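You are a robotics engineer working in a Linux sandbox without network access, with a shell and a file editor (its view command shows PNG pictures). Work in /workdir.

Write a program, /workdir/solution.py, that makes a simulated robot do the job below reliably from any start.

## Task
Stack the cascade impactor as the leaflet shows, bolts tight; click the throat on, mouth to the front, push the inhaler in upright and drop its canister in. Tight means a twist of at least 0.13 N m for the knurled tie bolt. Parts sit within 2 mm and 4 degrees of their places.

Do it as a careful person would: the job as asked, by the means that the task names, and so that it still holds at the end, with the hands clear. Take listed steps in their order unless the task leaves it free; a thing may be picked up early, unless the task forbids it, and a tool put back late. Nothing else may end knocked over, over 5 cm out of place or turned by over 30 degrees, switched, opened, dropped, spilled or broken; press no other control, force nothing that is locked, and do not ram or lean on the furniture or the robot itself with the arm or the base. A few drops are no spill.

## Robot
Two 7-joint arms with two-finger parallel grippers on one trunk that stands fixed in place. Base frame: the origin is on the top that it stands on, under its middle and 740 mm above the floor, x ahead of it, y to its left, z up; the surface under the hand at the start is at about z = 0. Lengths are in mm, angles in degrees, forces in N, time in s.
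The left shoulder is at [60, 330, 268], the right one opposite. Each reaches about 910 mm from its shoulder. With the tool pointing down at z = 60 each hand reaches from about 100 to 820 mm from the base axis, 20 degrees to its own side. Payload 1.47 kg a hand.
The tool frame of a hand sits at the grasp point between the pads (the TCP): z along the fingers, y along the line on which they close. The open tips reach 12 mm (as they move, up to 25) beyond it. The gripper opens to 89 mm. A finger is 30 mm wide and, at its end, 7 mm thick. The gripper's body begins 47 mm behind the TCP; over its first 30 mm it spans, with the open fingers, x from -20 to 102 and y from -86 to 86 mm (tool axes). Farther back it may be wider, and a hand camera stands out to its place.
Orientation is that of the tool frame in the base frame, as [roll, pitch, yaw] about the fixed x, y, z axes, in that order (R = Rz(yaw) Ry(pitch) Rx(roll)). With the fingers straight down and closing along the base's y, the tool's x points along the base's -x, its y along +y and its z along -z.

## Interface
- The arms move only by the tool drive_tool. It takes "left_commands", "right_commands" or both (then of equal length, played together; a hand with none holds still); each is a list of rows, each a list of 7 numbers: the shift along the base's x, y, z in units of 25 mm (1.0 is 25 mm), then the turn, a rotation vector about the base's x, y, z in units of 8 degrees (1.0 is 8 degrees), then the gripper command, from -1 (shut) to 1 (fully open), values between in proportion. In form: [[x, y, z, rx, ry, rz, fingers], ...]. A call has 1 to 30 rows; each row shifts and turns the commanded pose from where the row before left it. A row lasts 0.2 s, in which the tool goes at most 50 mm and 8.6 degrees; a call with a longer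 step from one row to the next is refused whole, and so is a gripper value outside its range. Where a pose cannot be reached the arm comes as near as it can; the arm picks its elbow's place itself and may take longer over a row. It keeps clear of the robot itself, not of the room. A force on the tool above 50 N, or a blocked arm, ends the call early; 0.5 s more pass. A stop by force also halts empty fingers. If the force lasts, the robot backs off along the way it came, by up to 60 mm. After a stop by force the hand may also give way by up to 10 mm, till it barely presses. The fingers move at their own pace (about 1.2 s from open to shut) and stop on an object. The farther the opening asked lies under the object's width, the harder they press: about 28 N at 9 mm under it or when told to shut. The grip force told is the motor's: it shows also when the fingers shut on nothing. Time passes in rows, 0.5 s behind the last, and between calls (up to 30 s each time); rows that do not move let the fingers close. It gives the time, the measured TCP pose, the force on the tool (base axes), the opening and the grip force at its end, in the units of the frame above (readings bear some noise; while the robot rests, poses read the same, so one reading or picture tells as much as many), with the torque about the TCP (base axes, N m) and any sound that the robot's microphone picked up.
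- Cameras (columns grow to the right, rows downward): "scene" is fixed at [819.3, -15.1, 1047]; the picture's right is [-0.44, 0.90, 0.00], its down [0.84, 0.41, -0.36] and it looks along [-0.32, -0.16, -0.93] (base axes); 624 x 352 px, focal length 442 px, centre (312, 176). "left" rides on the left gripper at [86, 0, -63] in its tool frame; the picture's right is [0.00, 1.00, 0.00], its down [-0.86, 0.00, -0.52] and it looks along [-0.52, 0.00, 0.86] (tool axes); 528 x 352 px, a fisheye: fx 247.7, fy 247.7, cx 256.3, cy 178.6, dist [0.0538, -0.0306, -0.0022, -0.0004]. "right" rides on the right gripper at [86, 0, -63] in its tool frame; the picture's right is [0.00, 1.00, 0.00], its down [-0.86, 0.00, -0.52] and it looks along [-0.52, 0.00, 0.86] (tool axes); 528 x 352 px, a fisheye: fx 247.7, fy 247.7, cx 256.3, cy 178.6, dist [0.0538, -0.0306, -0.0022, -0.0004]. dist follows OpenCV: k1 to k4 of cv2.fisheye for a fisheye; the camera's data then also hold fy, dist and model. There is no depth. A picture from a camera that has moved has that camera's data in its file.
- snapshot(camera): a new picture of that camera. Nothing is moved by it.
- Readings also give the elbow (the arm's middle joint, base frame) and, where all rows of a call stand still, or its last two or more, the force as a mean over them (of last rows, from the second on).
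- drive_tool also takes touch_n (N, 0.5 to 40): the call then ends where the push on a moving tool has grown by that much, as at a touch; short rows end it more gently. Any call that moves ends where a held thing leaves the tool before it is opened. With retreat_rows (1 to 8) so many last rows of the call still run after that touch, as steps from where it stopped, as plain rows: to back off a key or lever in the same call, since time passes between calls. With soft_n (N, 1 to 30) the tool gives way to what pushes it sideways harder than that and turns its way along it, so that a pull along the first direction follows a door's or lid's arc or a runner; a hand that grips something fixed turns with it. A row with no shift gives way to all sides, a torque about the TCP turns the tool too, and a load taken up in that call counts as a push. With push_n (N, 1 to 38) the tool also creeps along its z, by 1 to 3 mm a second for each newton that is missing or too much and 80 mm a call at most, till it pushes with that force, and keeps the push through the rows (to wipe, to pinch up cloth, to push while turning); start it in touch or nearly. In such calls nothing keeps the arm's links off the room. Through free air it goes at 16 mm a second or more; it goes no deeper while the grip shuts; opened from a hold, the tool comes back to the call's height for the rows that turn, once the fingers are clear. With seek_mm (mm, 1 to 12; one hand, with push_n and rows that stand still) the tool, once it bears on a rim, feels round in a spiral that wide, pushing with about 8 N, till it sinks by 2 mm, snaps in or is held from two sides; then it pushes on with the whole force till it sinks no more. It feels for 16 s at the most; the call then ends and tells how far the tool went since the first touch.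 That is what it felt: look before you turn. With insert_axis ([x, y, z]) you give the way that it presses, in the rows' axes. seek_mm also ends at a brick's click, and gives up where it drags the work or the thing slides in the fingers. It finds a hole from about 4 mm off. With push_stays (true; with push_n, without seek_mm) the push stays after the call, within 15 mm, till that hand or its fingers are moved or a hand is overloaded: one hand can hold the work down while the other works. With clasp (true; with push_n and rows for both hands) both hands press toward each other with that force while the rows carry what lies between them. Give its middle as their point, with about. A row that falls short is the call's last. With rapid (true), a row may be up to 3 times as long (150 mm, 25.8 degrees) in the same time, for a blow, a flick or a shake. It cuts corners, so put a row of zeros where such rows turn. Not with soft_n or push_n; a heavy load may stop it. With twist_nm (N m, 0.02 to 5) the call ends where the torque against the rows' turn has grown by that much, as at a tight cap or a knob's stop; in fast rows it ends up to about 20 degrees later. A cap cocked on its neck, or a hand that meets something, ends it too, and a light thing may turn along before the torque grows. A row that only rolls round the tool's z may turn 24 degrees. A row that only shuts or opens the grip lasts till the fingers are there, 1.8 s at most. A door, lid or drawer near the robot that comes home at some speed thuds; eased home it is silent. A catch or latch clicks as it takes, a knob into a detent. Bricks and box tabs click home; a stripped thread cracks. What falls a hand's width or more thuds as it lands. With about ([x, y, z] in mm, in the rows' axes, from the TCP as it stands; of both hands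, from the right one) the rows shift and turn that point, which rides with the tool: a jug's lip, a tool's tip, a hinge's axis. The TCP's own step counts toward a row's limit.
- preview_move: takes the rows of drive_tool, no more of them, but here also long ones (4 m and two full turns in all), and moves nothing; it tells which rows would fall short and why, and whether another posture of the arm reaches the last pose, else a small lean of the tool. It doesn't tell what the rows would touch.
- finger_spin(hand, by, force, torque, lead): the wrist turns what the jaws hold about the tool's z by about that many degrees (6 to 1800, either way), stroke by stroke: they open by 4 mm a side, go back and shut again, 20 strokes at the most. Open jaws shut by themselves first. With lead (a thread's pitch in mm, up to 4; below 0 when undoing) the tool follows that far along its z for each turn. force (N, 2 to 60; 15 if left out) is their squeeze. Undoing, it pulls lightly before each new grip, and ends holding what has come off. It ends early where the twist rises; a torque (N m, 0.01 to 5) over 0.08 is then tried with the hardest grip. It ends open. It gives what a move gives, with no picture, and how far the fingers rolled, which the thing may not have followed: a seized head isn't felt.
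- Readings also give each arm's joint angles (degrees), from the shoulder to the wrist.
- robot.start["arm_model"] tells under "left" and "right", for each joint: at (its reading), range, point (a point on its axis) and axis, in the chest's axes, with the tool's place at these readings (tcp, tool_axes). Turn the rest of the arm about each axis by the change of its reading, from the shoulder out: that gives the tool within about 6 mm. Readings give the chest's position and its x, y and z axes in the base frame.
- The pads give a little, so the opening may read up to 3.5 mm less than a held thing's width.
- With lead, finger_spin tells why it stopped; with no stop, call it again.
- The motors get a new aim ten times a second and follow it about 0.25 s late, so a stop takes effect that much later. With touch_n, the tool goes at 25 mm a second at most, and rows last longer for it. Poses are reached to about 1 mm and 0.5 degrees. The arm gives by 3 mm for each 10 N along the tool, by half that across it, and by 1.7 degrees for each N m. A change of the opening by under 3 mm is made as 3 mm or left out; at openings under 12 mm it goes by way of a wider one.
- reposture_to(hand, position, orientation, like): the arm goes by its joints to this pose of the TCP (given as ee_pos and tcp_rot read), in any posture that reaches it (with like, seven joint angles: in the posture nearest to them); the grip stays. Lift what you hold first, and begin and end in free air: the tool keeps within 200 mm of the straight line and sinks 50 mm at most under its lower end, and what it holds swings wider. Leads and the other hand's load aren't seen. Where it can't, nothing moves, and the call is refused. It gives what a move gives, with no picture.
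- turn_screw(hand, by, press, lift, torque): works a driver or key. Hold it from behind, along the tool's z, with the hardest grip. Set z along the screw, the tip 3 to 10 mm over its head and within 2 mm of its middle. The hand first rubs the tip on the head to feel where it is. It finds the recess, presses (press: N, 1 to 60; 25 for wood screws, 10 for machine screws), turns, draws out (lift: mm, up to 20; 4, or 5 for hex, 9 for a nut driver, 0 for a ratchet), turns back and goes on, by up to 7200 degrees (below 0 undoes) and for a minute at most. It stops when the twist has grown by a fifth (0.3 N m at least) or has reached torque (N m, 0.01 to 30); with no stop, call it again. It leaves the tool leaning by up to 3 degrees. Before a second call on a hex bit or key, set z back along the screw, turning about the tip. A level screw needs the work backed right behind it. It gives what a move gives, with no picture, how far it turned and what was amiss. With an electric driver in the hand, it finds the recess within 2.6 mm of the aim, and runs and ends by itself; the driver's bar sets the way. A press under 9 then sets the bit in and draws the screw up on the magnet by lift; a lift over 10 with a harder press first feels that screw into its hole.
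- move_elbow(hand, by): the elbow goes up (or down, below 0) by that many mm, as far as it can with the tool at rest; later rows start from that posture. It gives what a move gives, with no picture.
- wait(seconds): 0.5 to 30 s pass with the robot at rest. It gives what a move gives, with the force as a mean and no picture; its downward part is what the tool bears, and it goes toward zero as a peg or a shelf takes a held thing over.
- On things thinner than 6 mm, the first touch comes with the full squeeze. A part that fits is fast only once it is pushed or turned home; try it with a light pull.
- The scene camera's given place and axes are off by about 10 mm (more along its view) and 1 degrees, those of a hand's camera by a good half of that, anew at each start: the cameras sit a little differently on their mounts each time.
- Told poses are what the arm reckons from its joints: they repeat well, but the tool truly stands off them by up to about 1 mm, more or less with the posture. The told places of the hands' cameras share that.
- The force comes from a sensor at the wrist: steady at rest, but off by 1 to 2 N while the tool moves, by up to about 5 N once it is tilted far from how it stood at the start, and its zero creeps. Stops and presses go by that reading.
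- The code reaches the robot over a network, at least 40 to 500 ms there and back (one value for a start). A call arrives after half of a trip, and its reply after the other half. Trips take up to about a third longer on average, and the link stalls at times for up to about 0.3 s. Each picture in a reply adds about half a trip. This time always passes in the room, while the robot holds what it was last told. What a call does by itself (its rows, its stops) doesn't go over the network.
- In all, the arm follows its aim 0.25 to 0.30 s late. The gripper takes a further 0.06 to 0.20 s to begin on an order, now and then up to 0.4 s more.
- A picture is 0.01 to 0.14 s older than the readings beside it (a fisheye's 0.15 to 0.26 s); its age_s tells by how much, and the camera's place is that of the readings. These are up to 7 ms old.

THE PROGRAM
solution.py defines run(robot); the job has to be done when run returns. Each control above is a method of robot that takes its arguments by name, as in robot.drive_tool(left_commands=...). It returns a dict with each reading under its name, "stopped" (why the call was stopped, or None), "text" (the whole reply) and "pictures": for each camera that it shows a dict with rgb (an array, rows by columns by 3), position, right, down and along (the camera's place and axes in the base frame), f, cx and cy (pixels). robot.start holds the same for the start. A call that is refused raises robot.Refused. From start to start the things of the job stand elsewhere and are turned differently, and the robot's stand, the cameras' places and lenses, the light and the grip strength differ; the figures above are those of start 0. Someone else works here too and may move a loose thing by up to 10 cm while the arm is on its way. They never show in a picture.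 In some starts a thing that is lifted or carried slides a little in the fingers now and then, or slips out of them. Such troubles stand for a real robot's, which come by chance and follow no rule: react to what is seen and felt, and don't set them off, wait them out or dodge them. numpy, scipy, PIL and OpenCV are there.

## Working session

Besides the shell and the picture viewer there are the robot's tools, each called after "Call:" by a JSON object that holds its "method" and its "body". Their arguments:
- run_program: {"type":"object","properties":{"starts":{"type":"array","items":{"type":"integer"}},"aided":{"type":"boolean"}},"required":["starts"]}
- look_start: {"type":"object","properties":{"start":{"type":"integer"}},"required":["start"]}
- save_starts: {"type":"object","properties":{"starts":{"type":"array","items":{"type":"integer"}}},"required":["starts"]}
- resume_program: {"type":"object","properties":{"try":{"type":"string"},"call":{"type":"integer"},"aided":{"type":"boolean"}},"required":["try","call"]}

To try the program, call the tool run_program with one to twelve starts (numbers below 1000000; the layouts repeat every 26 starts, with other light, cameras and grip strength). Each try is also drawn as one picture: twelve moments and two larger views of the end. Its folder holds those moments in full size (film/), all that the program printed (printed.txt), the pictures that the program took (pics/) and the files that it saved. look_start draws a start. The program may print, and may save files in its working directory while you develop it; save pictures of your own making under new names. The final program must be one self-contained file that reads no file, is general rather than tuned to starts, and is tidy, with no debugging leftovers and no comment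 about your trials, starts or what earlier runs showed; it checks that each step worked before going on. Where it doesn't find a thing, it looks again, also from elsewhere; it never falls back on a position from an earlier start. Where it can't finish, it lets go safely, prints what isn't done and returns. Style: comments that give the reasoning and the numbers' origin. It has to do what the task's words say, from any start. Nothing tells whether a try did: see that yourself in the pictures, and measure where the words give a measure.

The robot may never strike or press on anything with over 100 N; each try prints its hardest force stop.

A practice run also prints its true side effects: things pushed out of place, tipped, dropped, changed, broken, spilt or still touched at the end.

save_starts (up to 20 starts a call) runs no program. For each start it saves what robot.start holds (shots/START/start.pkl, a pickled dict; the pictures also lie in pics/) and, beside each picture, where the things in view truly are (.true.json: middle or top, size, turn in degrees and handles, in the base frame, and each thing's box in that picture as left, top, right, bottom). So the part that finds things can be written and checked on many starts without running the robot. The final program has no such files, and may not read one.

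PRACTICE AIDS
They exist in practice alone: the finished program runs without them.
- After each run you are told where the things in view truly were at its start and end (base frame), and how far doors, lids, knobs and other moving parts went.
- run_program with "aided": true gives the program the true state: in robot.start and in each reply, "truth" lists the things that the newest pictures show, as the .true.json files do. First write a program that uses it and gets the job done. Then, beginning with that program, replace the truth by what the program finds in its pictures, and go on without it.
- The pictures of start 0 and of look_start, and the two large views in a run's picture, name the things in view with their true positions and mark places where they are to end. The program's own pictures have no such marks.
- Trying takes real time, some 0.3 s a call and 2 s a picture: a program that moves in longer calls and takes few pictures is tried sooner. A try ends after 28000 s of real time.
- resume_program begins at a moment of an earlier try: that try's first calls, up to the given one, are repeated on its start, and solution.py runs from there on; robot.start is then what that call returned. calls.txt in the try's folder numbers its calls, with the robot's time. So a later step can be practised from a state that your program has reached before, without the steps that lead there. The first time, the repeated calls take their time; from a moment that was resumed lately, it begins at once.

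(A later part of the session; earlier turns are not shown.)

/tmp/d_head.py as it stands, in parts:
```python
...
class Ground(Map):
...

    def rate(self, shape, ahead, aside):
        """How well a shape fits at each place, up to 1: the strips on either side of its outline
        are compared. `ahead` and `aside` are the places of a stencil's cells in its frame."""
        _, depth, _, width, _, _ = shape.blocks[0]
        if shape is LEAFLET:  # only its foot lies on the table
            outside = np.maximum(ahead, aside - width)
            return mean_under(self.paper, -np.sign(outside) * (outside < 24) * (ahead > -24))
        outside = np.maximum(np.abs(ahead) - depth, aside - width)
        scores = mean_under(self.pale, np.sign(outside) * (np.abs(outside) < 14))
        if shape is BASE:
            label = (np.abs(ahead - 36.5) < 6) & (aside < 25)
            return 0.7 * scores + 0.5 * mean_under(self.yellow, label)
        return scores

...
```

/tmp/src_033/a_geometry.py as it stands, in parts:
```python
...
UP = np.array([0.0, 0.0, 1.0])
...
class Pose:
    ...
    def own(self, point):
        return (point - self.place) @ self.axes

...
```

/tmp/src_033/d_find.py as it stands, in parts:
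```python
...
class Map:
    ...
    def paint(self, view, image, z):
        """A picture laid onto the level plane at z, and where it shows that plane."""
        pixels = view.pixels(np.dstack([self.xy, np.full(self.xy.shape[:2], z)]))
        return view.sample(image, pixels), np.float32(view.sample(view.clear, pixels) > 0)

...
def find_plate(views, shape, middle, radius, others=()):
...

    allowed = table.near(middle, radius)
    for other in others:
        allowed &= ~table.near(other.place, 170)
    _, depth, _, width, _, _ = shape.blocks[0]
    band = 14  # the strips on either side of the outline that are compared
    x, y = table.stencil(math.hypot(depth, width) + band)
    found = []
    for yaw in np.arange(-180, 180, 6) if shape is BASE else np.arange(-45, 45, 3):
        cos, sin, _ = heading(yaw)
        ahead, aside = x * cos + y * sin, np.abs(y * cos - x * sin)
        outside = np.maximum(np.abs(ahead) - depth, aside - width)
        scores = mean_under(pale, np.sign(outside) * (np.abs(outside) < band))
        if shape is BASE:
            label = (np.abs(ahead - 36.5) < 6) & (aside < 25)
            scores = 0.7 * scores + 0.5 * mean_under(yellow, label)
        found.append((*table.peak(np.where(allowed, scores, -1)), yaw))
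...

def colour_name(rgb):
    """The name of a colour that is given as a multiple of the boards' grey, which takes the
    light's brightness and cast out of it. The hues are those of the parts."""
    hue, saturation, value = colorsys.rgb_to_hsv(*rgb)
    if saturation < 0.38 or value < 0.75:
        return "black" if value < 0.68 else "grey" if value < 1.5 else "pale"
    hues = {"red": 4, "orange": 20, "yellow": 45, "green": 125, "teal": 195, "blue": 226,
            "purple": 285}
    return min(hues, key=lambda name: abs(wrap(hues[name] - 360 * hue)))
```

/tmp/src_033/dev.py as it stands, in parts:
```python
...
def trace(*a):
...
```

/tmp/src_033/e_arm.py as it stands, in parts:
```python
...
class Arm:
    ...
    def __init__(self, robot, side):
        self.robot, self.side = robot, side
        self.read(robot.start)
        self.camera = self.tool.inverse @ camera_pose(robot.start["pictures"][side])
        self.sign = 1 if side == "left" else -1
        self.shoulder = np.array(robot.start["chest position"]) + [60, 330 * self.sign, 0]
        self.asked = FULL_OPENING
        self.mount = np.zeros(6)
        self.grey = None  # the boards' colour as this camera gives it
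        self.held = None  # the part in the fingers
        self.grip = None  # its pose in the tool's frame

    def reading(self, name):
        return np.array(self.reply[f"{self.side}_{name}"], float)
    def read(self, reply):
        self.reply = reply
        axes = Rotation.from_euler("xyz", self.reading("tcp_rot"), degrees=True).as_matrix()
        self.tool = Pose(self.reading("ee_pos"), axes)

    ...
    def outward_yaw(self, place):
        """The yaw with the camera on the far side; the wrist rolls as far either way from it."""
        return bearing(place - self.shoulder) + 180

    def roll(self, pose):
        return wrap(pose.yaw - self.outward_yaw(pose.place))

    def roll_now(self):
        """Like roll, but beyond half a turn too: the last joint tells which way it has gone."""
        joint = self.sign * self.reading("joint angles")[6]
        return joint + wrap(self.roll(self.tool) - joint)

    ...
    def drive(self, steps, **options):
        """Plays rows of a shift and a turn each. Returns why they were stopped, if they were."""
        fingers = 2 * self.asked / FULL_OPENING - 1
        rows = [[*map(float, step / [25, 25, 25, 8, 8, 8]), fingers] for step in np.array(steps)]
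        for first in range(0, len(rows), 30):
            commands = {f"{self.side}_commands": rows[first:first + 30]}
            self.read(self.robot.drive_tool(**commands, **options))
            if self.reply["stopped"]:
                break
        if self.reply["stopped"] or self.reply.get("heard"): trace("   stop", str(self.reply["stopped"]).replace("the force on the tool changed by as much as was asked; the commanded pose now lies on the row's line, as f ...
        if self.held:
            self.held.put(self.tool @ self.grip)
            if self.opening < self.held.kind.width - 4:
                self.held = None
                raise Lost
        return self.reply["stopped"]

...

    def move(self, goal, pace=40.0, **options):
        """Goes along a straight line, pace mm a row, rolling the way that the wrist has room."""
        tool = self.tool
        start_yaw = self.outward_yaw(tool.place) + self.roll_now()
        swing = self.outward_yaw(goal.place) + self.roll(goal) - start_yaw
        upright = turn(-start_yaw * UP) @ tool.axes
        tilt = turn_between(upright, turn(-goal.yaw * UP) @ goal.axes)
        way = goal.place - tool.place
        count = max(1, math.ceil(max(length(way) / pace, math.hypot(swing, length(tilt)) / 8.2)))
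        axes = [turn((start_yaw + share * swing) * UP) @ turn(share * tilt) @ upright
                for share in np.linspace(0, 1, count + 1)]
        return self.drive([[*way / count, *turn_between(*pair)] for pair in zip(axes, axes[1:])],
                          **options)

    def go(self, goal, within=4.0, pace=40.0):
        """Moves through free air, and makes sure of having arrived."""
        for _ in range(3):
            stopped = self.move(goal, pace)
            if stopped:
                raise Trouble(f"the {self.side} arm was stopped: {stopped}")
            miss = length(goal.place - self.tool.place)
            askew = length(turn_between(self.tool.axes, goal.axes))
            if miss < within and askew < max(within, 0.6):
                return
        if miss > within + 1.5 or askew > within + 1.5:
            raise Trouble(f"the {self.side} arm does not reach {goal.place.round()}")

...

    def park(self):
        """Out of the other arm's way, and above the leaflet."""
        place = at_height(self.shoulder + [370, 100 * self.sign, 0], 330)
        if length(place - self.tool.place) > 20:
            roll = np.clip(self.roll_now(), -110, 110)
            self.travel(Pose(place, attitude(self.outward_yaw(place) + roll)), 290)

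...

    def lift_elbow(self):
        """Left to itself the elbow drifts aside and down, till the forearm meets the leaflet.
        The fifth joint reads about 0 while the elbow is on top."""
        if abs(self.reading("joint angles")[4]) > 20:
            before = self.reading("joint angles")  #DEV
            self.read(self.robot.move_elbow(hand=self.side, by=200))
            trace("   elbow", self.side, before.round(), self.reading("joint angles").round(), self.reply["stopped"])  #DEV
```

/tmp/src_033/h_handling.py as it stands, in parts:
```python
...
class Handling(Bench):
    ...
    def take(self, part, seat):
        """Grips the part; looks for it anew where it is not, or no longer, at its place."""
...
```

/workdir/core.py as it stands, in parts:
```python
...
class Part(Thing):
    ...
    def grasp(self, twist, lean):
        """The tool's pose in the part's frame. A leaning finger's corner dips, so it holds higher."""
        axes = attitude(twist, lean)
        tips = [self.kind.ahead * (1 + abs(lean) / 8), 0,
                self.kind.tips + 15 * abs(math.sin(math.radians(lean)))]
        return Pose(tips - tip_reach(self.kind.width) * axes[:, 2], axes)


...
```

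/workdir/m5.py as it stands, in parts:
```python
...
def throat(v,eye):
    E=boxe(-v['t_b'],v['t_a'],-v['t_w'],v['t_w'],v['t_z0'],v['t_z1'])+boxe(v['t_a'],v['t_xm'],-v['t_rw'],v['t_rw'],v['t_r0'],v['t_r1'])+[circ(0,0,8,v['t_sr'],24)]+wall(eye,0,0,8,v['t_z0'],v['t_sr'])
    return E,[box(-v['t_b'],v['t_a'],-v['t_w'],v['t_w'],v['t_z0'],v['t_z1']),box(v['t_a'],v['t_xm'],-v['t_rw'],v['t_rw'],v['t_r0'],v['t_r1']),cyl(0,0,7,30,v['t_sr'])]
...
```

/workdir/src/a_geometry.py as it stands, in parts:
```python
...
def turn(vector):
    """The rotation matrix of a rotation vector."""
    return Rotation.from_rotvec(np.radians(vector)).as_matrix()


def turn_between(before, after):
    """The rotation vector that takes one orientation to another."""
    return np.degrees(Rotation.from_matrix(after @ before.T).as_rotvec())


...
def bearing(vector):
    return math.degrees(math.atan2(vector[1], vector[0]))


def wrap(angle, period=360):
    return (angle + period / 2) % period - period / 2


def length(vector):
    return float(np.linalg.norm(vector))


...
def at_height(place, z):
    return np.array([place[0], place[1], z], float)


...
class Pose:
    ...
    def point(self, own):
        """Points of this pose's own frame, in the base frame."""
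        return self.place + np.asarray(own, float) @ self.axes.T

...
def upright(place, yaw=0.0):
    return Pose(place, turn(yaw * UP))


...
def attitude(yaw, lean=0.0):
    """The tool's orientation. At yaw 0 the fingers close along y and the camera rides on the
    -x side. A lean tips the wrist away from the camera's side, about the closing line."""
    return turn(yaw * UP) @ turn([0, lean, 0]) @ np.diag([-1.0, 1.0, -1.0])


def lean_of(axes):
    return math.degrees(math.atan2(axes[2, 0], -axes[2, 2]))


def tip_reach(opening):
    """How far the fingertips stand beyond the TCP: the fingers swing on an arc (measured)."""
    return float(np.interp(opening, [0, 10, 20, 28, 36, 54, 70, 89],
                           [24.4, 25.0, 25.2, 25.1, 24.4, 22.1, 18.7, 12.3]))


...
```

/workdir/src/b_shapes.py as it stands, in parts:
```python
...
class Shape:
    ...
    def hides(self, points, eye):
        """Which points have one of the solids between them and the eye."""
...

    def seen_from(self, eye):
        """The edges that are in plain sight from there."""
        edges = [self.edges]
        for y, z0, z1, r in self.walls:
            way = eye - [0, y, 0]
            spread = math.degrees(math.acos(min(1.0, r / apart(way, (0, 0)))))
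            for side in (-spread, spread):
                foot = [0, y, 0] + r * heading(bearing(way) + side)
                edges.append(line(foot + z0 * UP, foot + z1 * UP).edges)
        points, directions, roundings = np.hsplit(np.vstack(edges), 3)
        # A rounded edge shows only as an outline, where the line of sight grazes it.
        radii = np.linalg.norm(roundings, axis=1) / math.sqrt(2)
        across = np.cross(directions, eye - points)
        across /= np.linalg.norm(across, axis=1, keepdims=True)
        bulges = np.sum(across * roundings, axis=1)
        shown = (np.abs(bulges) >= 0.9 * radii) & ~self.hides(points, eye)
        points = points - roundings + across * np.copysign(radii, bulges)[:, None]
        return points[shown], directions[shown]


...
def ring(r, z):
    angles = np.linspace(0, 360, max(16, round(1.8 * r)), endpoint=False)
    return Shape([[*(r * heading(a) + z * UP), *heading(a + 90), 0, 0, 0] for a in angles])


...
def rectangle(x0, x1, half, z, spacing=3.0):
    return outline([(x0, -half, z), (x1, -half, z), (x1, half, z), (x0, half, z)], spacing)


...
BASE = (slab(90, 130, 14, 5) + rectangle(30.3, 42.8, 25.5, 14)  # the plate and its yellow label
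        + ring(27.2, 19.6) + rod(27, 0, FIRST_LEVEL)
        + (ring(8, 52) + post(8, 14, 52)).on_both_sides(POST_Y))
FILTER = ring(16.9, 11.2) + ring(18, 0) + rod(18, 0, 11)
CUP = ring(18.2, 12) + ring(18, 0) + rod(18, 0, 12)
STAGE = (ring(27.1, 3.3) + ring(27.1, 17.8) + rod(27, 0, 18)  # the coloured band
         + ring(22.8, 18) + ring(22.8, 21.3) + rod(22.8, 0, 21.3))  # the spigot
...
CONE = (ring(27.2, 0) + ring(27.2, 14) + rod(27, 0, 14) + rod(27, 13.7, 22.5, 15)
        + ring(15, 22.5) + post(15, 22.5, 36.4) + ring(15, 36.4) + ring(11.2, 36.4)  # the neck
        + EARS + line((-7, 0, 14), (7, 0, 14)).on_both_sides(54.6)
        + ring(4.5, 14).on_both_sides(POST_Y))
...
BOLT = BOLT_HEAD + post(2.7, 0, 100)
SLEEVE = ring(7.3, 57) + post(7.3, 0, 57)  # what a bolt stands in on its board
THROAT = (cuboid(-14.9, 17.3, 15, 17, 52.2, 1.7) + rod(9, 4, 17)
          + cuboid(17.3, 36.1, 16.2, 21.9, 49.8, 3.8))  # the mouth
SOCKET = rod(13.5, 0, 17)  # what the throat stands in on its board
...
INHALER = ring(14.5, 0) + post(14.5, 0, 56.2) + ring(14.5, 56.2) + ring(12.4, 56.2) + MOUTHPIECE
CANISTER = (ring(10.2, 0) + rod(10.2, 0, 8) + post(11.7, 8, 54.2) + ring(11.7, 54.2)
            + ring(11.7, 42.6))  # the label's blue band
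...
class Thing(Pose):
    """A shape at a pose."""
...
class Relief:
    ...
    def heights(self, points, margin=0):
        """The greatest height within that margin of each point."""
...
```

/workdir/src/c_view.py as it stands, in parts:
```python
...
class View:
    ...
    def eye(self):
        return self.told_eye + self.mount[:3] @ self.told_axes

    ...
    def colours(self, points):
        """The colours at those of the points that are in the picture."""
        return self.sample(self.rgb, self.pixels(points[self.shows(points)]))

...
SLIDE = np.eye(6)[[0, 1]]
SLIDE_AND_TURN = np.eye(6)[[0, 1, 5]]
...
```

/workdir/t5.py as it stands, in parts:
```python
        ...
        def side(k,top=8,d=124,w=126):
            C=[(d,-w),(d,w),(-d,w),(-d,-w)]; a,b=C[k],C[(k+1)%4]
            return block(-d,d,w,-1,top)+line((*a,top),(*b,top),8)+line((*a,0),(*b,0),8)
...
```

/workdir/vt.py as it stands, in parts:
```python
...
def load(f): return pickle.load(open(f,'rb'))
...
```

View /workdir/v/a.png

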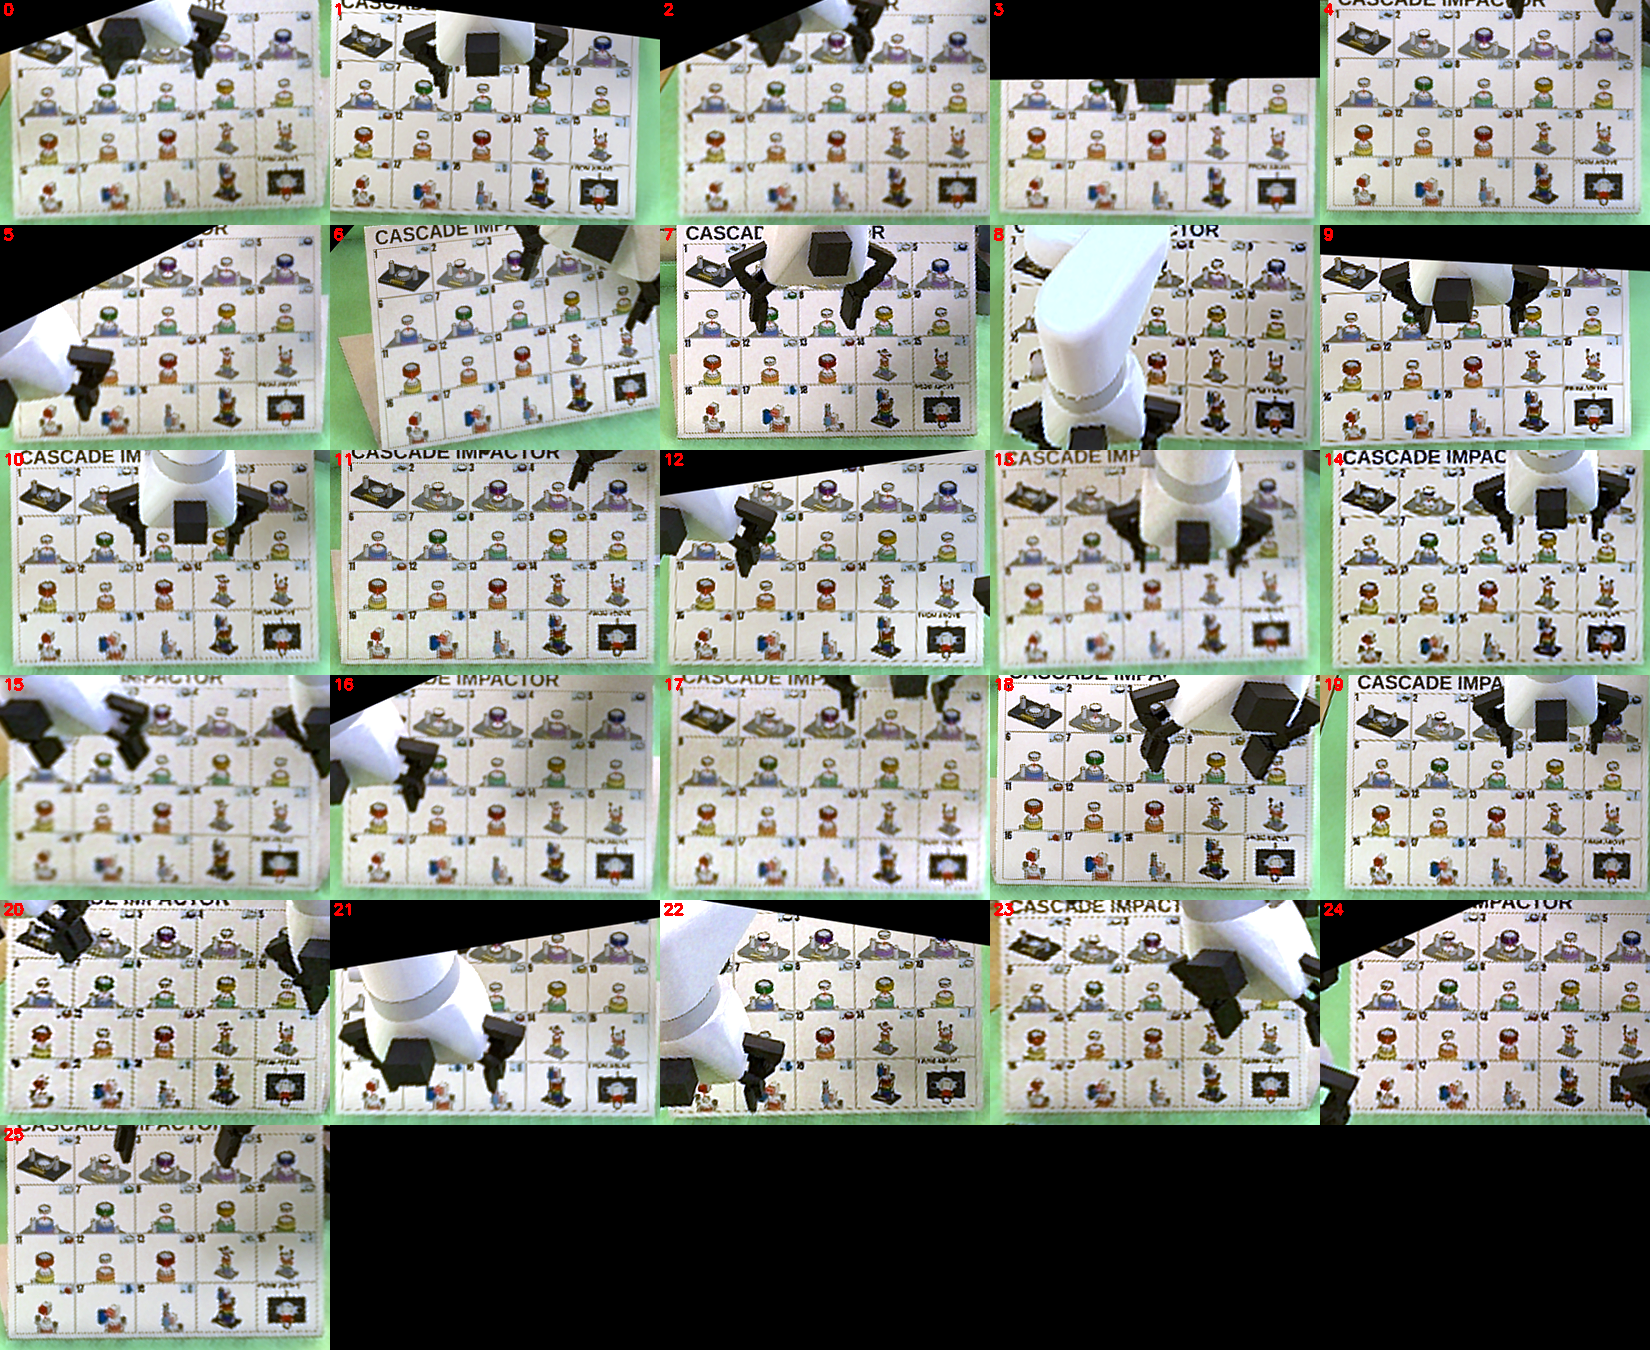

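```bash
cd /workdir; python3 - <<'E'
s=open('/tmp/d_head.py').read()
s=s.replace("for yaw in np.arange(-180, 180, 6) if shape is BASE else np.arange(-45, 45, 3):","for yaw in range(-180, 180, 6) if shape is BASE else range(-69, 70, 3):")
s=s.replace("""    def rate(self""","""    def rate(self""")
s+='''
def level_edges(shape, up):
    """Those edges of a shape that lie about level and show from most sides above it, when `up`
    is the upward direction in its frame. The points are given from its middle."""
    points, directions = shape.seen_from(shape.middle + 320 * up, sharp=True)
    aside = np.linalg.svd([up])[2][1]
    eyes = [shape.middle + 320 * up + 130 * turn(angle * up) @ aside for angle in range(0, 360, 60)]
    hidden = np.mean([shape.hides(points, eye) for eye in eyes], axis=0)
    kept = (hidden < 0.4) & (np.abs(directions @ up) < 0.65)
    return points[kept] - shape.middle, directions[kept]


class Area(Map):
    """Some views of a round stretch of the table, laid onto level planes at many heights. An edge
    lies at the same place in all the views on the plane of its own height only."""

    def __init__(self, arm, views, middle, radius, cell):
        super().__init__(middle, radius, 72, cell)
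        self.arm, self.views = arm, views
        self.levels = np.arange(-8, 300, 2 * cell)
        self.edges = np.zeros((len(self.levels), *self.inside.shape), np.complex64)
        self.painted = set()
        blurs = [0.4 * cell * view.focal[0] / length(middle - view.eye) for view in views]
        self.tones = [cv2.GaussianBlur(view.tone, (0, 0), blur) for view, blur in zip(views, blurs)]

    def paint_edges(self, level):
        """How the edges run on a plane, as a complex number of twice their normal's angle: near 1
        in size where all the views show the same clear edge."""
        field = seen = 0
        for view, tone in zip(self.views, self.tones):
            tone, shown = self.paint(view, tone, self.levels[level])
            tone = cv2.GaussianBlur(tone, (0, 0), 1 / self.cell)
            slope = np.gradient(tone, axis=1) + 1j * np.gradient(tone, axis=0)
            shown = cv2.erode(shown, np.ones((5, 5)))
            field += shown * np.sum(slope ** 2, 2) / (np.sum(np.abs(slope) ** 2, 2) + 0.08)
            seen += shown
        self.edges[level] = field / np.maximum(seen, 2)
        self.painted.add(level)

    def match(self, points, directions, cells):
        """The best of some cells for the middle of these edges, and their scores of up to 1. The
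        edges are tried in three lots, and each lot weeds out most of the cells."""
        rises, rows, columns = np.int32(np.round(points[:, ::-1] / self.cell / [2, 1, 1])).T
        size = len(self.xy)
        levels = np.arange(cells.min() // size ** 2, cells.max() // size ** 2 + 1)
        for level in set(np.add.outer(levels, np.unique(rises)).flat) - self.painted:
            self.paint_edges(np.clip(level, 0, len(self.levels) - 1))
        steps = (rises * size + rows) * size + columns
        along = np.exp(-2j * np.arctan2(directions[:, 1], directions[:, 0]))
        weights, scores = np.complex64(-along / len(points)), 0
        for lot in range(3):
            lookups = cells[:, None] + steps[lot::3]
            scores = scores + (self.edges.take(lookups, mode="clip") @ weights[lot::3]).real
            best = np.argpartition(-scores, len(cells) // 8)[:len(cells) // 8 + 1]
            cells, scores = cells[best], scores[best]
        return cells, scores

    def sightings(self, kind, ups, allowed):
        """Poses of a part by its edges, the likeliest first. `ups` are the directions of its frame
        that may point up; `allowed` tells for each height and place whether its middle may."""
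        cells, found = np.flatnonzero(allowed & self.inside), []
        for up in ups:
            points, directions = level_edges(kind.shape, up)
            sparse = slice(None, None, 1 + len(points) // (120 // self.cell))
            tipped = Rotation.align_vectors([UP], [up])[0].as_matrix()
            period = kind.period if abs(up[2]) > 0.999 else 360
            # From one yaw to the next, its far ends move by three cells.
            step = math.degrees(3 * self.cell / np.hypot(*(points @ tipped.T).T[:2]).max())
            for yaw in np.arange(0, period or 1, step):
                axes = turn(yaw * UP) @ tipped
                best, scores = self.match(points[sparse] @ axes.T, directions[sparse] @ axes.T, cells)
                found += [(score, cell, axes) for score, cell in zip(scores, best) if score > 0.3]
        marks, taken = 30 * np.eye(3)[[0, 2] if kind.period else [2]], []
        for score, cell, axes in sorted(found, key=lambda sighting: -sighting[0]):
            level, row, column = np.unravel_index(cell, self.edges.shape)
            middle = at_height(self.xy[row, column], self.levels[level])
            ends = middle + np.vstack([marks, -marks]) @ axes.T
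            if all(np.abs(ends - other).max() > 12 for other in taken):  # not the same again
                taken.append(ends)
                yield Thing(kind.shape, Pose(middle - axes @ kind.shape.middle, axes)), score


def colours_on(views, thing, patch):
    """The colours of the pictures at those points of a patch that the thing doesn't hide."""
    points = patch.edges[:, :3]
    shown = [points[~thing.shape.hides(points, thing.own(view.eye))] for view in views]
    return np.vstack([view.colours(thing.point(own)) for view, own in zip(views, shown)])

'''
old=open('/tmp/src_033/d_find.py').read()
s+="\n"+old[old.index("def colour_name"):]
open('src/d_find.py','w').write(s)

p='src/b_shapes.py'; s=open(p).read()
s=s.replace('''    def seen_from(self, eye):
        """The edges that are in plain sight from there."""''','''    def seen_from(self, eye, sharp=False):
        """The edges that are in plain sight from there; if sharp, all rounded ones among them."""''')
s=s.replace('''        # A rounded edge shows only''','''        if sharp:
            return points - 0.3 * roundings, directions
        # A rounded edge shows only''')
open(p,'w').write(s)

p='src/e_arm.py'; s=open(p).read()
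s=s.replace('''        self.grip = None  # its pose in the tool's frame
''','''        self.grip = None  # its pose in the tool's frame
        self.held_width = 0.0
''')
s=s.replace("if self.opening < self.held.kind.width - 4:","if self.opening < 0.8 * self.held_width:")
a=s.index("    def move(self"); b=s.index("    def go(self")
s=s[:a]+'''    def way_to(self, goal, pace):
        """Poses along a straight line, a row apart, rolling the way that the wrist has room."""
        tool = self.tool
        start_yaw = self.outward_yaw(tool.place) + self.roll_now()
        swing = self.outward_yaw(goal.place) + self.roll(goal) - start_yaw
        unrolled = turn(-start_yaw * UP) @ tool.axes
        tilt = turn_between(unrolled, turn(-goal.yaw * UP) @ goal.axes)
        way = goal.place - tool.place
        count = max(1, math.ceil(max(length(way) / pace, math.hypot(swing, length(tilt)) / 8.2)))
        return [Pose(tool.place + share * way,
                     turn((start_yaw + share * swing) * UP) @ turn(share * tilt) @ unrolled)
                for share in np.linspace(0, 1, count + 1)]

    def follow(self, poses, pace, **options):
        """Goes through some poses, at most pace mm a row."""
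        steps = []
        for before, after in zip(poses, poses[1:]):
            step = np.r_[after.place - before.place, turn_between(before.axes, after.axes)]
            count = max(1, math.ceil(length(step[:3]) / pace))
            steps += [step / count] * count
        return self.drive(steps, **options)

    def move(self, goal, pace, **options):
        return self.follow(self.way_to(goal, pace), pace, **options)

'''+s[b:]
a=s.index("    def park(self"); b=s.index("    def lift_elbow")
s=s[:a]+s[b:]
open(p,'w').write(s)
E
cat > src/f_parts.py <<'E'


# ---------------------------------------------------------------------------
# The parts
# ---------------------------------------------------------------------------

ANY_WAY = tuple(range(0, 360, 15))
ON_END = turn([90, 0, 0])


class Hold(NamedTuple):
    """Where the pads can take a part, whichever way it lies."""
    middle: tuple                 # the point between them
    width: float
    twists: tuple = ()            # the tool's yaws against the part's; none if it is round there
    axes: np.ndarray = np.eye(3)  # ON_END: they close along its axis instead


class Kind(NamedTuple):
    name: str
    shape: Shape
    colours: tuple           # pairs of a patch and the names that its colour may have
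    holds: tuple             # for when it has fallen; the rest is for when it stands
    width: float             # the opening that is read with it in the fingers
    tips: float              # how far over its foot the fingertips hold it
    period: int = 0          # it looks the same after this turn; 0 if it is round
    twists: tuple = ANY_WAY  # the tool's yaws against its own in which it is held
    ahead: float = 0.0       # how far in front of its axis it is held
    stand: Shape = None      # what it stands in, if it cannot by itself


def round_holds(z, width, height):
    return Hold((0, 0, z), width), Hold((0, 0, height / 2), height, (0, 180), ON_END)


def stage_kind(colour):
    return Kind(f"{colour} stage", STAGE, ((ring(25.2, 18) + ring(27, 14), {colour}),),
                round_holds(10.5, 53.5, 22), 53.5, 4)


DARK = {"black", "grey"}
STAGE_KINDS = [stage_kind(c) for c in ("purple", "blue", "green", "yellow", "orange", "red")]
FILTER_KIND = Kind("filter", FILTER, ((ring(10, 11.2), {"pale"}), (ring(18, 4), {"black"})),
                   round_holds(6, 36, 11.5), 36, 6)
CUP_KIND = Kind("cup", CUP, ((ring(10, 12), {"pale"}),), round_holds(6, 36, 12), 36, 6)
CONE_KIND = Kind("cone", CONE, ((ring(13, 36.4), {"pale"}),),
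                 (Hold((0, 0, 7), 54, (90, 270)), Hold((0, 0, 30), 30)), 54, 4, 180, (90, 270))
BOLT_KIND = Kind("bolt", BOLT, ((ring(6, 120.2), DARK),),
                 (Hold((0, 0, 113), 21.8), Hold((0, 0, 80), 5)), 21.8, 107.5, stand=SLEEVE)
THROAT_KIND = Kind("throat", THROAT, ((rectangle(22, 31, 10, 49.8), {"red", "orange"}),),
                   (Hold((1, 0, 38), 30, (0, 180)), Hold((10.6, 0, 38), 51, (90, 270))),
                   30, 25, 360, (0, 180), stand=SOCKET)
# Held with the camera over its mouthpiece, and a little forward so that the fingers stay off
# the throat.
INHALER_KIND = Kind("inhaler", INHALER, ((ring(14.4, 40) + ring(14.4, 50), {"teal", "blue"}),),
                    round_holds(40, 28.3, 56), 28.3, 8, 360, (0,), 3)
CANISTER_KIND = Kind("canister", CANISTER, ((ring(6, 54.3), {"pale"}),),
                     round_holds(35, 22.7, 54.5), 22.7, 42)


class Grasp(Pose):
    """The tool's pose in a part's frame, given by the middle of its fingertips. The slant is its
    lean while the part stands, or lies on a side."""

    def __init__(self, tips, axes, width, slant, toll):
        super().__init__(tips - tip_reach(width) * axes[:, 2], axes)
        self.width, self.slant, self.toll = width, slant, toll


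class Part(Thing):
    def __init__(self, kind):
        super().__init__(kind.shape, upright(np.zeros(3)))
        self.kind = kind
        self.found = False
        self.standing = True  # upright on a board or the table
        self.finder = None    # the arm that found it
        self.origin = None    # the pose from which it was taken

    @property
    def freedoms(self):
        return SLIDE if self.standing and not self.kind.period else SLIDE_AND_TURN

    def standing_grasps(self):
        """Upright ones are best. A leaning finger's corner dips, so it holds higher."""
        kind = self.kind
        for twist, lean in itertools.product(kind.twists, range(-24, 25, 6)):
            tips = [kind.ahead * (1 + abs(lean) / 8), 0,
                    kind.tips + 15 * abs(math.sin(math.radians(lean)))]
            yield Grasp(tips, attitude(twist, lean), kind.width, lean, (lean / 6) ** 2)

    def fallen_grasps(self):
        """All those that close about level. Near the table, only a corner of the pads may get
        at the part; it is better held deep in their middle."""
        for rank, hold in enumerate(self.kind.holds):
            twists = hold.twists or bearing(self.axes[2]) + np.array(ANY_WAY)
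            for twist, slant in itertools.product(twists, range(0, 360, 10)):
                axes = hold.axes @ attitude(twist, slant)
                lean = lean_of(self.axes @ axes)
                cant = math.degrees(math.asin(np.clip(self.axes[2] @ axes[:, 1], -1, 1)))
                if LEAST_LEAN <= lean <= MOST_LEAN and abs(cant) < 25:
                    toll = 5 * rank + ((lean - 15) / 20) ** 2 + (cant / 4) ** 2
                    for aside, depth in itertools.product((-11, -6, 0, 6, 11), (0, 3, 7, 12)):
                        yield Grasp(hold.middle + axes @ [aside, 0, depth], axes, hold.width, slant,
                                    toll + (aside / 6) ** 2 + ((12 - depth) / 4) ** 2)


class Seat:
    """Where a part belongs: a place in the frame of its host, with a way out from it. The part
    is lined up by a picture `far` mm out, and goes on by touch from `near` mm out."""

    def __init__(self, host, place, far, near, way=UP, facing=None, sag=None):
        self.host, self.far, self.near = host, far, near
        self.place, self.way = np.array(place, float), np.array(way, float)
        self.facing = facing  # about which yaw of the tool, against the host's, it is in sight
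        self.sag = sag        # how the part moves once it is let go
        self.spin = 0.0       # the part's yaw against the host's

    def pose(self, out=0.0):
        """The part's pose that many mm before it is home."""
        return self.host @ upright(self.place + out * self.way, self.spin)

    def hover(self):
        return self.pose(self.far)

    def rest(self):
        return self.pose() @ self.sag if self.sag else self.pose()

    @property
    def inward(self):
        return -self.host.axes @ self.way

    def short_of(self, part):
        """How many mm the part still has to go."""
        return float((self.host.own(part.place) - self.place) @ self.way)

    def poses_for(self, part, grasp):
        """The poses in which a part that is held so can be put in."""
        for spin in range(0, 360, part.kind.period or 15):
            if self.facing is None or abs(wrap(spin + grasp.yaw - self.facing)) < 46:
                yield self.host @ upright(self.place, spin)

    def has(self, part):
        """Whether the part is in its place, as the task measures it."""
        rest = self.rest()
        askew = (turn_between(rest.axes, part.axes) @ rest.axes)
        askew[2] = wrap(askew[2], part.kind.period) if part.kind.period else 0
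        return length(part.place - rest.place) < 2 and length(askew) < 4
E
```

```text
(no output)
```

```bash
cd /workdir; cat > t28.py <<'E'
import pickle,numpy as np,glob,re
np.set_printoptions(precision=2,suppress=True,linewidth=170)
def load_log(p):
    out=[]
    with open(p,'rb') as f:
        while True:
            try: out.append(pickle.load(f))
            except EOFError: return out
for r in ('031_start101','031_start103'):
    L=load_log(f'runs/{r}/log.pkl')
    for line in open(f'runs/{r}/trace.txt'):
        m=re.match(r'\[(\d+) \d+\]\s+felt (\[.*?\])',line)
        if m and int(m[1])<420:
            n=int(m[1]); a=L[n][1]; s='left' if 'left_commands' in a else 'right'
            P=[np.array(L[k][2].get(s+'_ee_pos',[np.nan]*3)) for k in (n-1,n,n+1)]
            c=np.array(a[s+'_commands'])[:,:3].sum(0)*25
            print(r[-3:],n,s[0],m[2],'cmd',c,'went',P[1]-P[0],'settle',P[2]-P[1],np.array(L[n][2][s+'_tcp_rot'])-np.array(L[n-1][2].get(s+'_tcp_rot',0)))
E
python3 t28.py; cat t24.py t25.py | head -60
```

```text
101 47 l [ 0.26 -0.12 -0.05] cmd [  0.     0.   -11.06] went [ 0.1  0.3 -8.1] settle [ 0.4 -0.1 -0.1] [0.  0.1 0. ]
101 72 r [ 0.48 -0.08  0.41] cmd [  0.     0.   -11.81] went [ 0.2  1.  -8.4] settle [0. 0. 0.] [-359.9    0.     0. ]
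101 93 r [ 0.65  0.2  -0.04] cmd [  0.     0.   -11.46] went [ 0.9  0.2 -8.5] settle [-0.1  0.  -0.2] [-0.1 -0.1  0.1]
101 115 r [ 0.5   0.38 -0.19] cmd [  0.     0.   -11.41] went [ 0.3  0.6 -8.6] settle [0.5 0.2 0. ] [0. 0. 0.]
101 136 r [ 0.15 -0.08  0.29] cmd [  0.     0.   -11.29] went [ 0.6  0.  -8. ] settle [ 0.7  0.5 -0.4] [0.  0.1 0. ]
101 156 r [0.37 0.56 0.11] cmd [  0.     0.   -11.11] went [ 0.3  0.5 -8. ] settle [ 0.3  0.2 -0.1] [0. 0. 0.]
101 175 r [ 0.94  0.43 -0.  ] cmd [  0.    0.  -11.1] went [ 0.7  0.4 -8.1] settle [ 0.1  0.1 -0.1] [-0.1  0.   0.1]
101 196 r [ 0.57 -0.06  0.22] cmd [  0.     0.   -10.12] went [-0.1  0.  -6.9] settle [ 0.5  0.4 -0.2] [-0.1  0.   0.1]
101 219 l [ 0.77 -0.32  0.26] cmd [  0.     0.   -11.06] went [ 0.4  0.2 -7.8] settle [ 0.3 -0.2 -0.1] [-0.1  0.   0.1]
101 244 r [ 0.6  -0.12  0.14] cmd [  0.     0.   -11.04] went [ 0.2  0.  -7.9] settle [0.4 0.2 0. ] [0. 0. 0.]
101 284 l [-0.03 -0.65  5.48] cmd [  0.     0.   -11.88] went [ 0.   0.  -3.4] settle [ 0.7  0.6 17.4] [0. 0. 0.]
101 290 l [ 0.06 -0.96  1.68] cmd [  0.     0.   -11.08] went [ 0.1 -0.6 -6.4] settle [ 0.2 -0.3 -0.2] [0. 0. 0.]
101 314 r [0.19 0.69 0.09] cmd [  0.     0.   -11.39] went [ 0.1 -0.1 -8.3] settle [ 0.3  0.2 -0.1] [ 0.  -0.1  0. ]
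101 336 l [ 0.51 -0.47 -0.4 ] cmd [  0.    0.  -10.8] went [ 0.6 -0.6 -8.2] settle [-0.1  0.2  0. ] [ 0.  -0.2  0. ]
101 360 l [-0.81 -0.29  0.26] cmd [  0.     0.   -18.45] went [ -0.8  -0.7 -12.2] settle [-0.1  0.1  0. ] [ 0.1 -0.1 -0.1]
101 390 l [ 2.32 -0.32 -0.22] cmd [  0.     0.   -17.87] went [  1.   -0.5 -12.1] settle [ 0.  -0.1  0. ] [-0.2 -0.1  0. ]
103 46 l [0.53 0.24 2.19] cmd [  0.     0.   -10.79] went [-0.1  0.  -5.6] settle [-0.8  0.9 -2.3] [0. 0. 0.]
103 70 r [ 0.36 -0.29  0.21] cmd [  0.     0.   -10.91] went [ 0.3 -0.1 -7.7] settle [-0.1  0.1  0. ] [0. 0. 0.]
103 92 r [0.34 0.11 0.15] cmd [  0.     0.   -10.55] went [ 0.6 -0.1 -7.4] settle [ 0.   0.  -0.1] [0. 0. 0.]
103 156 r [ 0.12 -0.05  0.19] cmd [  0.     0.   -10.69] went [ 0.1  0.2 -7.5] settle [0.3 0.2 0. ] [-0.1  0.2  0. ]
103 175 r [-0.46  0.51  0.21] cmd [  0.     0.   -11.01] went [ 0.3 -0.3 -7.8] settle [ 0.9  0.5 -0.4] [-359.6    0.3    0. ]
103 198 r [ 0.62  0.54 -0.14] cmd [  0.     0.   -11.46] went [-0.2  0.4 -8.6] settle [ 0.1  0.  -0.1] [ 0.  -0.1  0. ]
103 218 r [ 0.37 -0.07 -0.02] cmd [  0.     0.   -11.28] went [ 0.5  0.2 -8.3] settle [-0.2  0.3 -0.1] [0. 0. 0.]
103 241 r [ 0.6   0.52 -0.01] cmd [  0.     0.   -11.29] went [ 0.2  0.2 -8.3] settle [-0.1  0.  -0.1] [ 0.  -0.3  0. ]
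103 265 l [ 0.36 -0.45 -0.22] cmd [  0.     0.   -10.88] went [ 0.8 -0.7 -8.1] settle [-0.1  0.  -0.1] [0.1 0.  0. ]
103 290 r [-0.05 -0.22  0.27] cmd [  0.     0.   -11.47] went [ 0.2 -0.1 -8.2] settle [ 0.2  0.  -0.2] [0. 0. 0.]
103 314 l [-0.37 -0.28 -0.24] cmd [  0.     0.   -10.56] went [ 0.3 -0.1 -7.8] settle [ 0.2 -0.3 -0.2] [0. 0. 0.]
103 338 r [0.7  0.36 0.13] cmd [  0.     0.   -12.02] went [ 1.   0.5 -8.9] settle [-0.2  0.2 -0.1] [ 0.1 -0.2  0.1]
103 362 l [ 0.47 -0.12 -0.24] cmd [  0.     0.   -11.35] went [ 0.8 -0.5 -8.6] settle [-0.1 -0.2  0. ] [0.1 0.  0. ]
103 387 l [ 1.41  0.02 -0.4 ] cmd [  0.     0.   -17.78] went [  0.6  -0.8 -12.2] settle [ 0.  -0.2  0. ] [ 0.1 -0.3  0. ]
103 411 l [2.49 0.91 0.12] cmd [  0.     0.   -17.82] went [ -0.2   0.1 -11.7] settle [0.  0.1 0. ] [ 0.1 -0.1  0. ]
exec(open('dv.py').read())
for r in sys.argv[1:]:
    L=looks(r); V=[v for v in L.values() if 'tighten' in v.step]; W=V[:2]+V[4:6]
    st=W[-1].stack; base=thing_at(BASE,st); S=[thing_at(STAGE,st.shifted((20+18*k)*UP)) for k in range(6)]
    cone=thing_at(CONE,W[-1].pose['cone']); B=[thing_at(BOLT,p) for n,p,l in W[-1].parts if n=='bolt']; T=[base]+S+[cone]
    fit(W,[(base,SLIDE_AND_TURN)]+[(s,SLIDE) for s in S]+[(cone,np.eye(6))],(4,3,2,1.5,1.5),screens=T+B)
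    fin=[s.place-base.place for s in S]; print(r,base.place[:2])
    for k,kind in enumerate(STAGE_KINDS):
        V=[v for v in L.values() if v.step=='stack the '+kind.name]
        if not V: continue
        h,s=V[-2],V[-1]; out=[]
        for v in (h,s):
            b=thing_at(BASE,v.stack); p=thing_at(STAGE,v.pose[kind.name]); scr=[thing_at(stack_shape(k),v.stack),p]
            fit([v],[(b,SLIDE_AND_TURN)],(4,3,2,1.5),screens=scr); out.append((b,p))
        (bh,ph),(bs,ps)=out
        print(k,'base',bh.place[:2].round(1),bs.place[:2].round(1),'aim-base',(h.stack.place-bh.place)[:2].round(1),'seen',(ps.place-bs.place)[:2].round(1),'final',fin[k][:2].round(1),'yaw %.0f'%h.tool.yaw)
exec(open('dv.py').read())
# apparent offset (tool axes) of the base in opposite views
for r in sys.argv[1:]:
    L=looks(r); V=[v for v in L.values() if 'tighten' in v.step]
    pairs=[V[i:i+2] for i in range(0,min(len(V),12),2)]
    out=[]
    for W in pairs:
        st=W[-1].stack; scr=[thing_at(stack_shape(6),st),thing_at(CONE,W[-1].pose['cone'])]+[thing_at(BOLT,p) for n,p,l in W[-1].parts if n=='bolt']
        row=[]
        for shape,pose in ((BASE,st),(CONE,W[-1].pose['cone'])):
            P=[]
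            for v in W:
                b=thing_at(shape,pose); fit([v],[(b,SLIDE_AND_TURN)],(6,4,3,2,1.5),screens=scr); P.append(b.place)
            row+=list(((P[0]-P[1])/2@W[0].tool.axes)[:2])
        out.append(row)
    print(r,V[0].side,V[0].mount,'base xy, cone xy',np.mean(out,0),np.std(out,0))
    # held parts: offset along the closing line
    print('   held y',np.array([v.tool.own(v.parts[v.held][1].place)[1] for v in L.values() if v.held is not None and v.side==V[0].side]).round(1))
```

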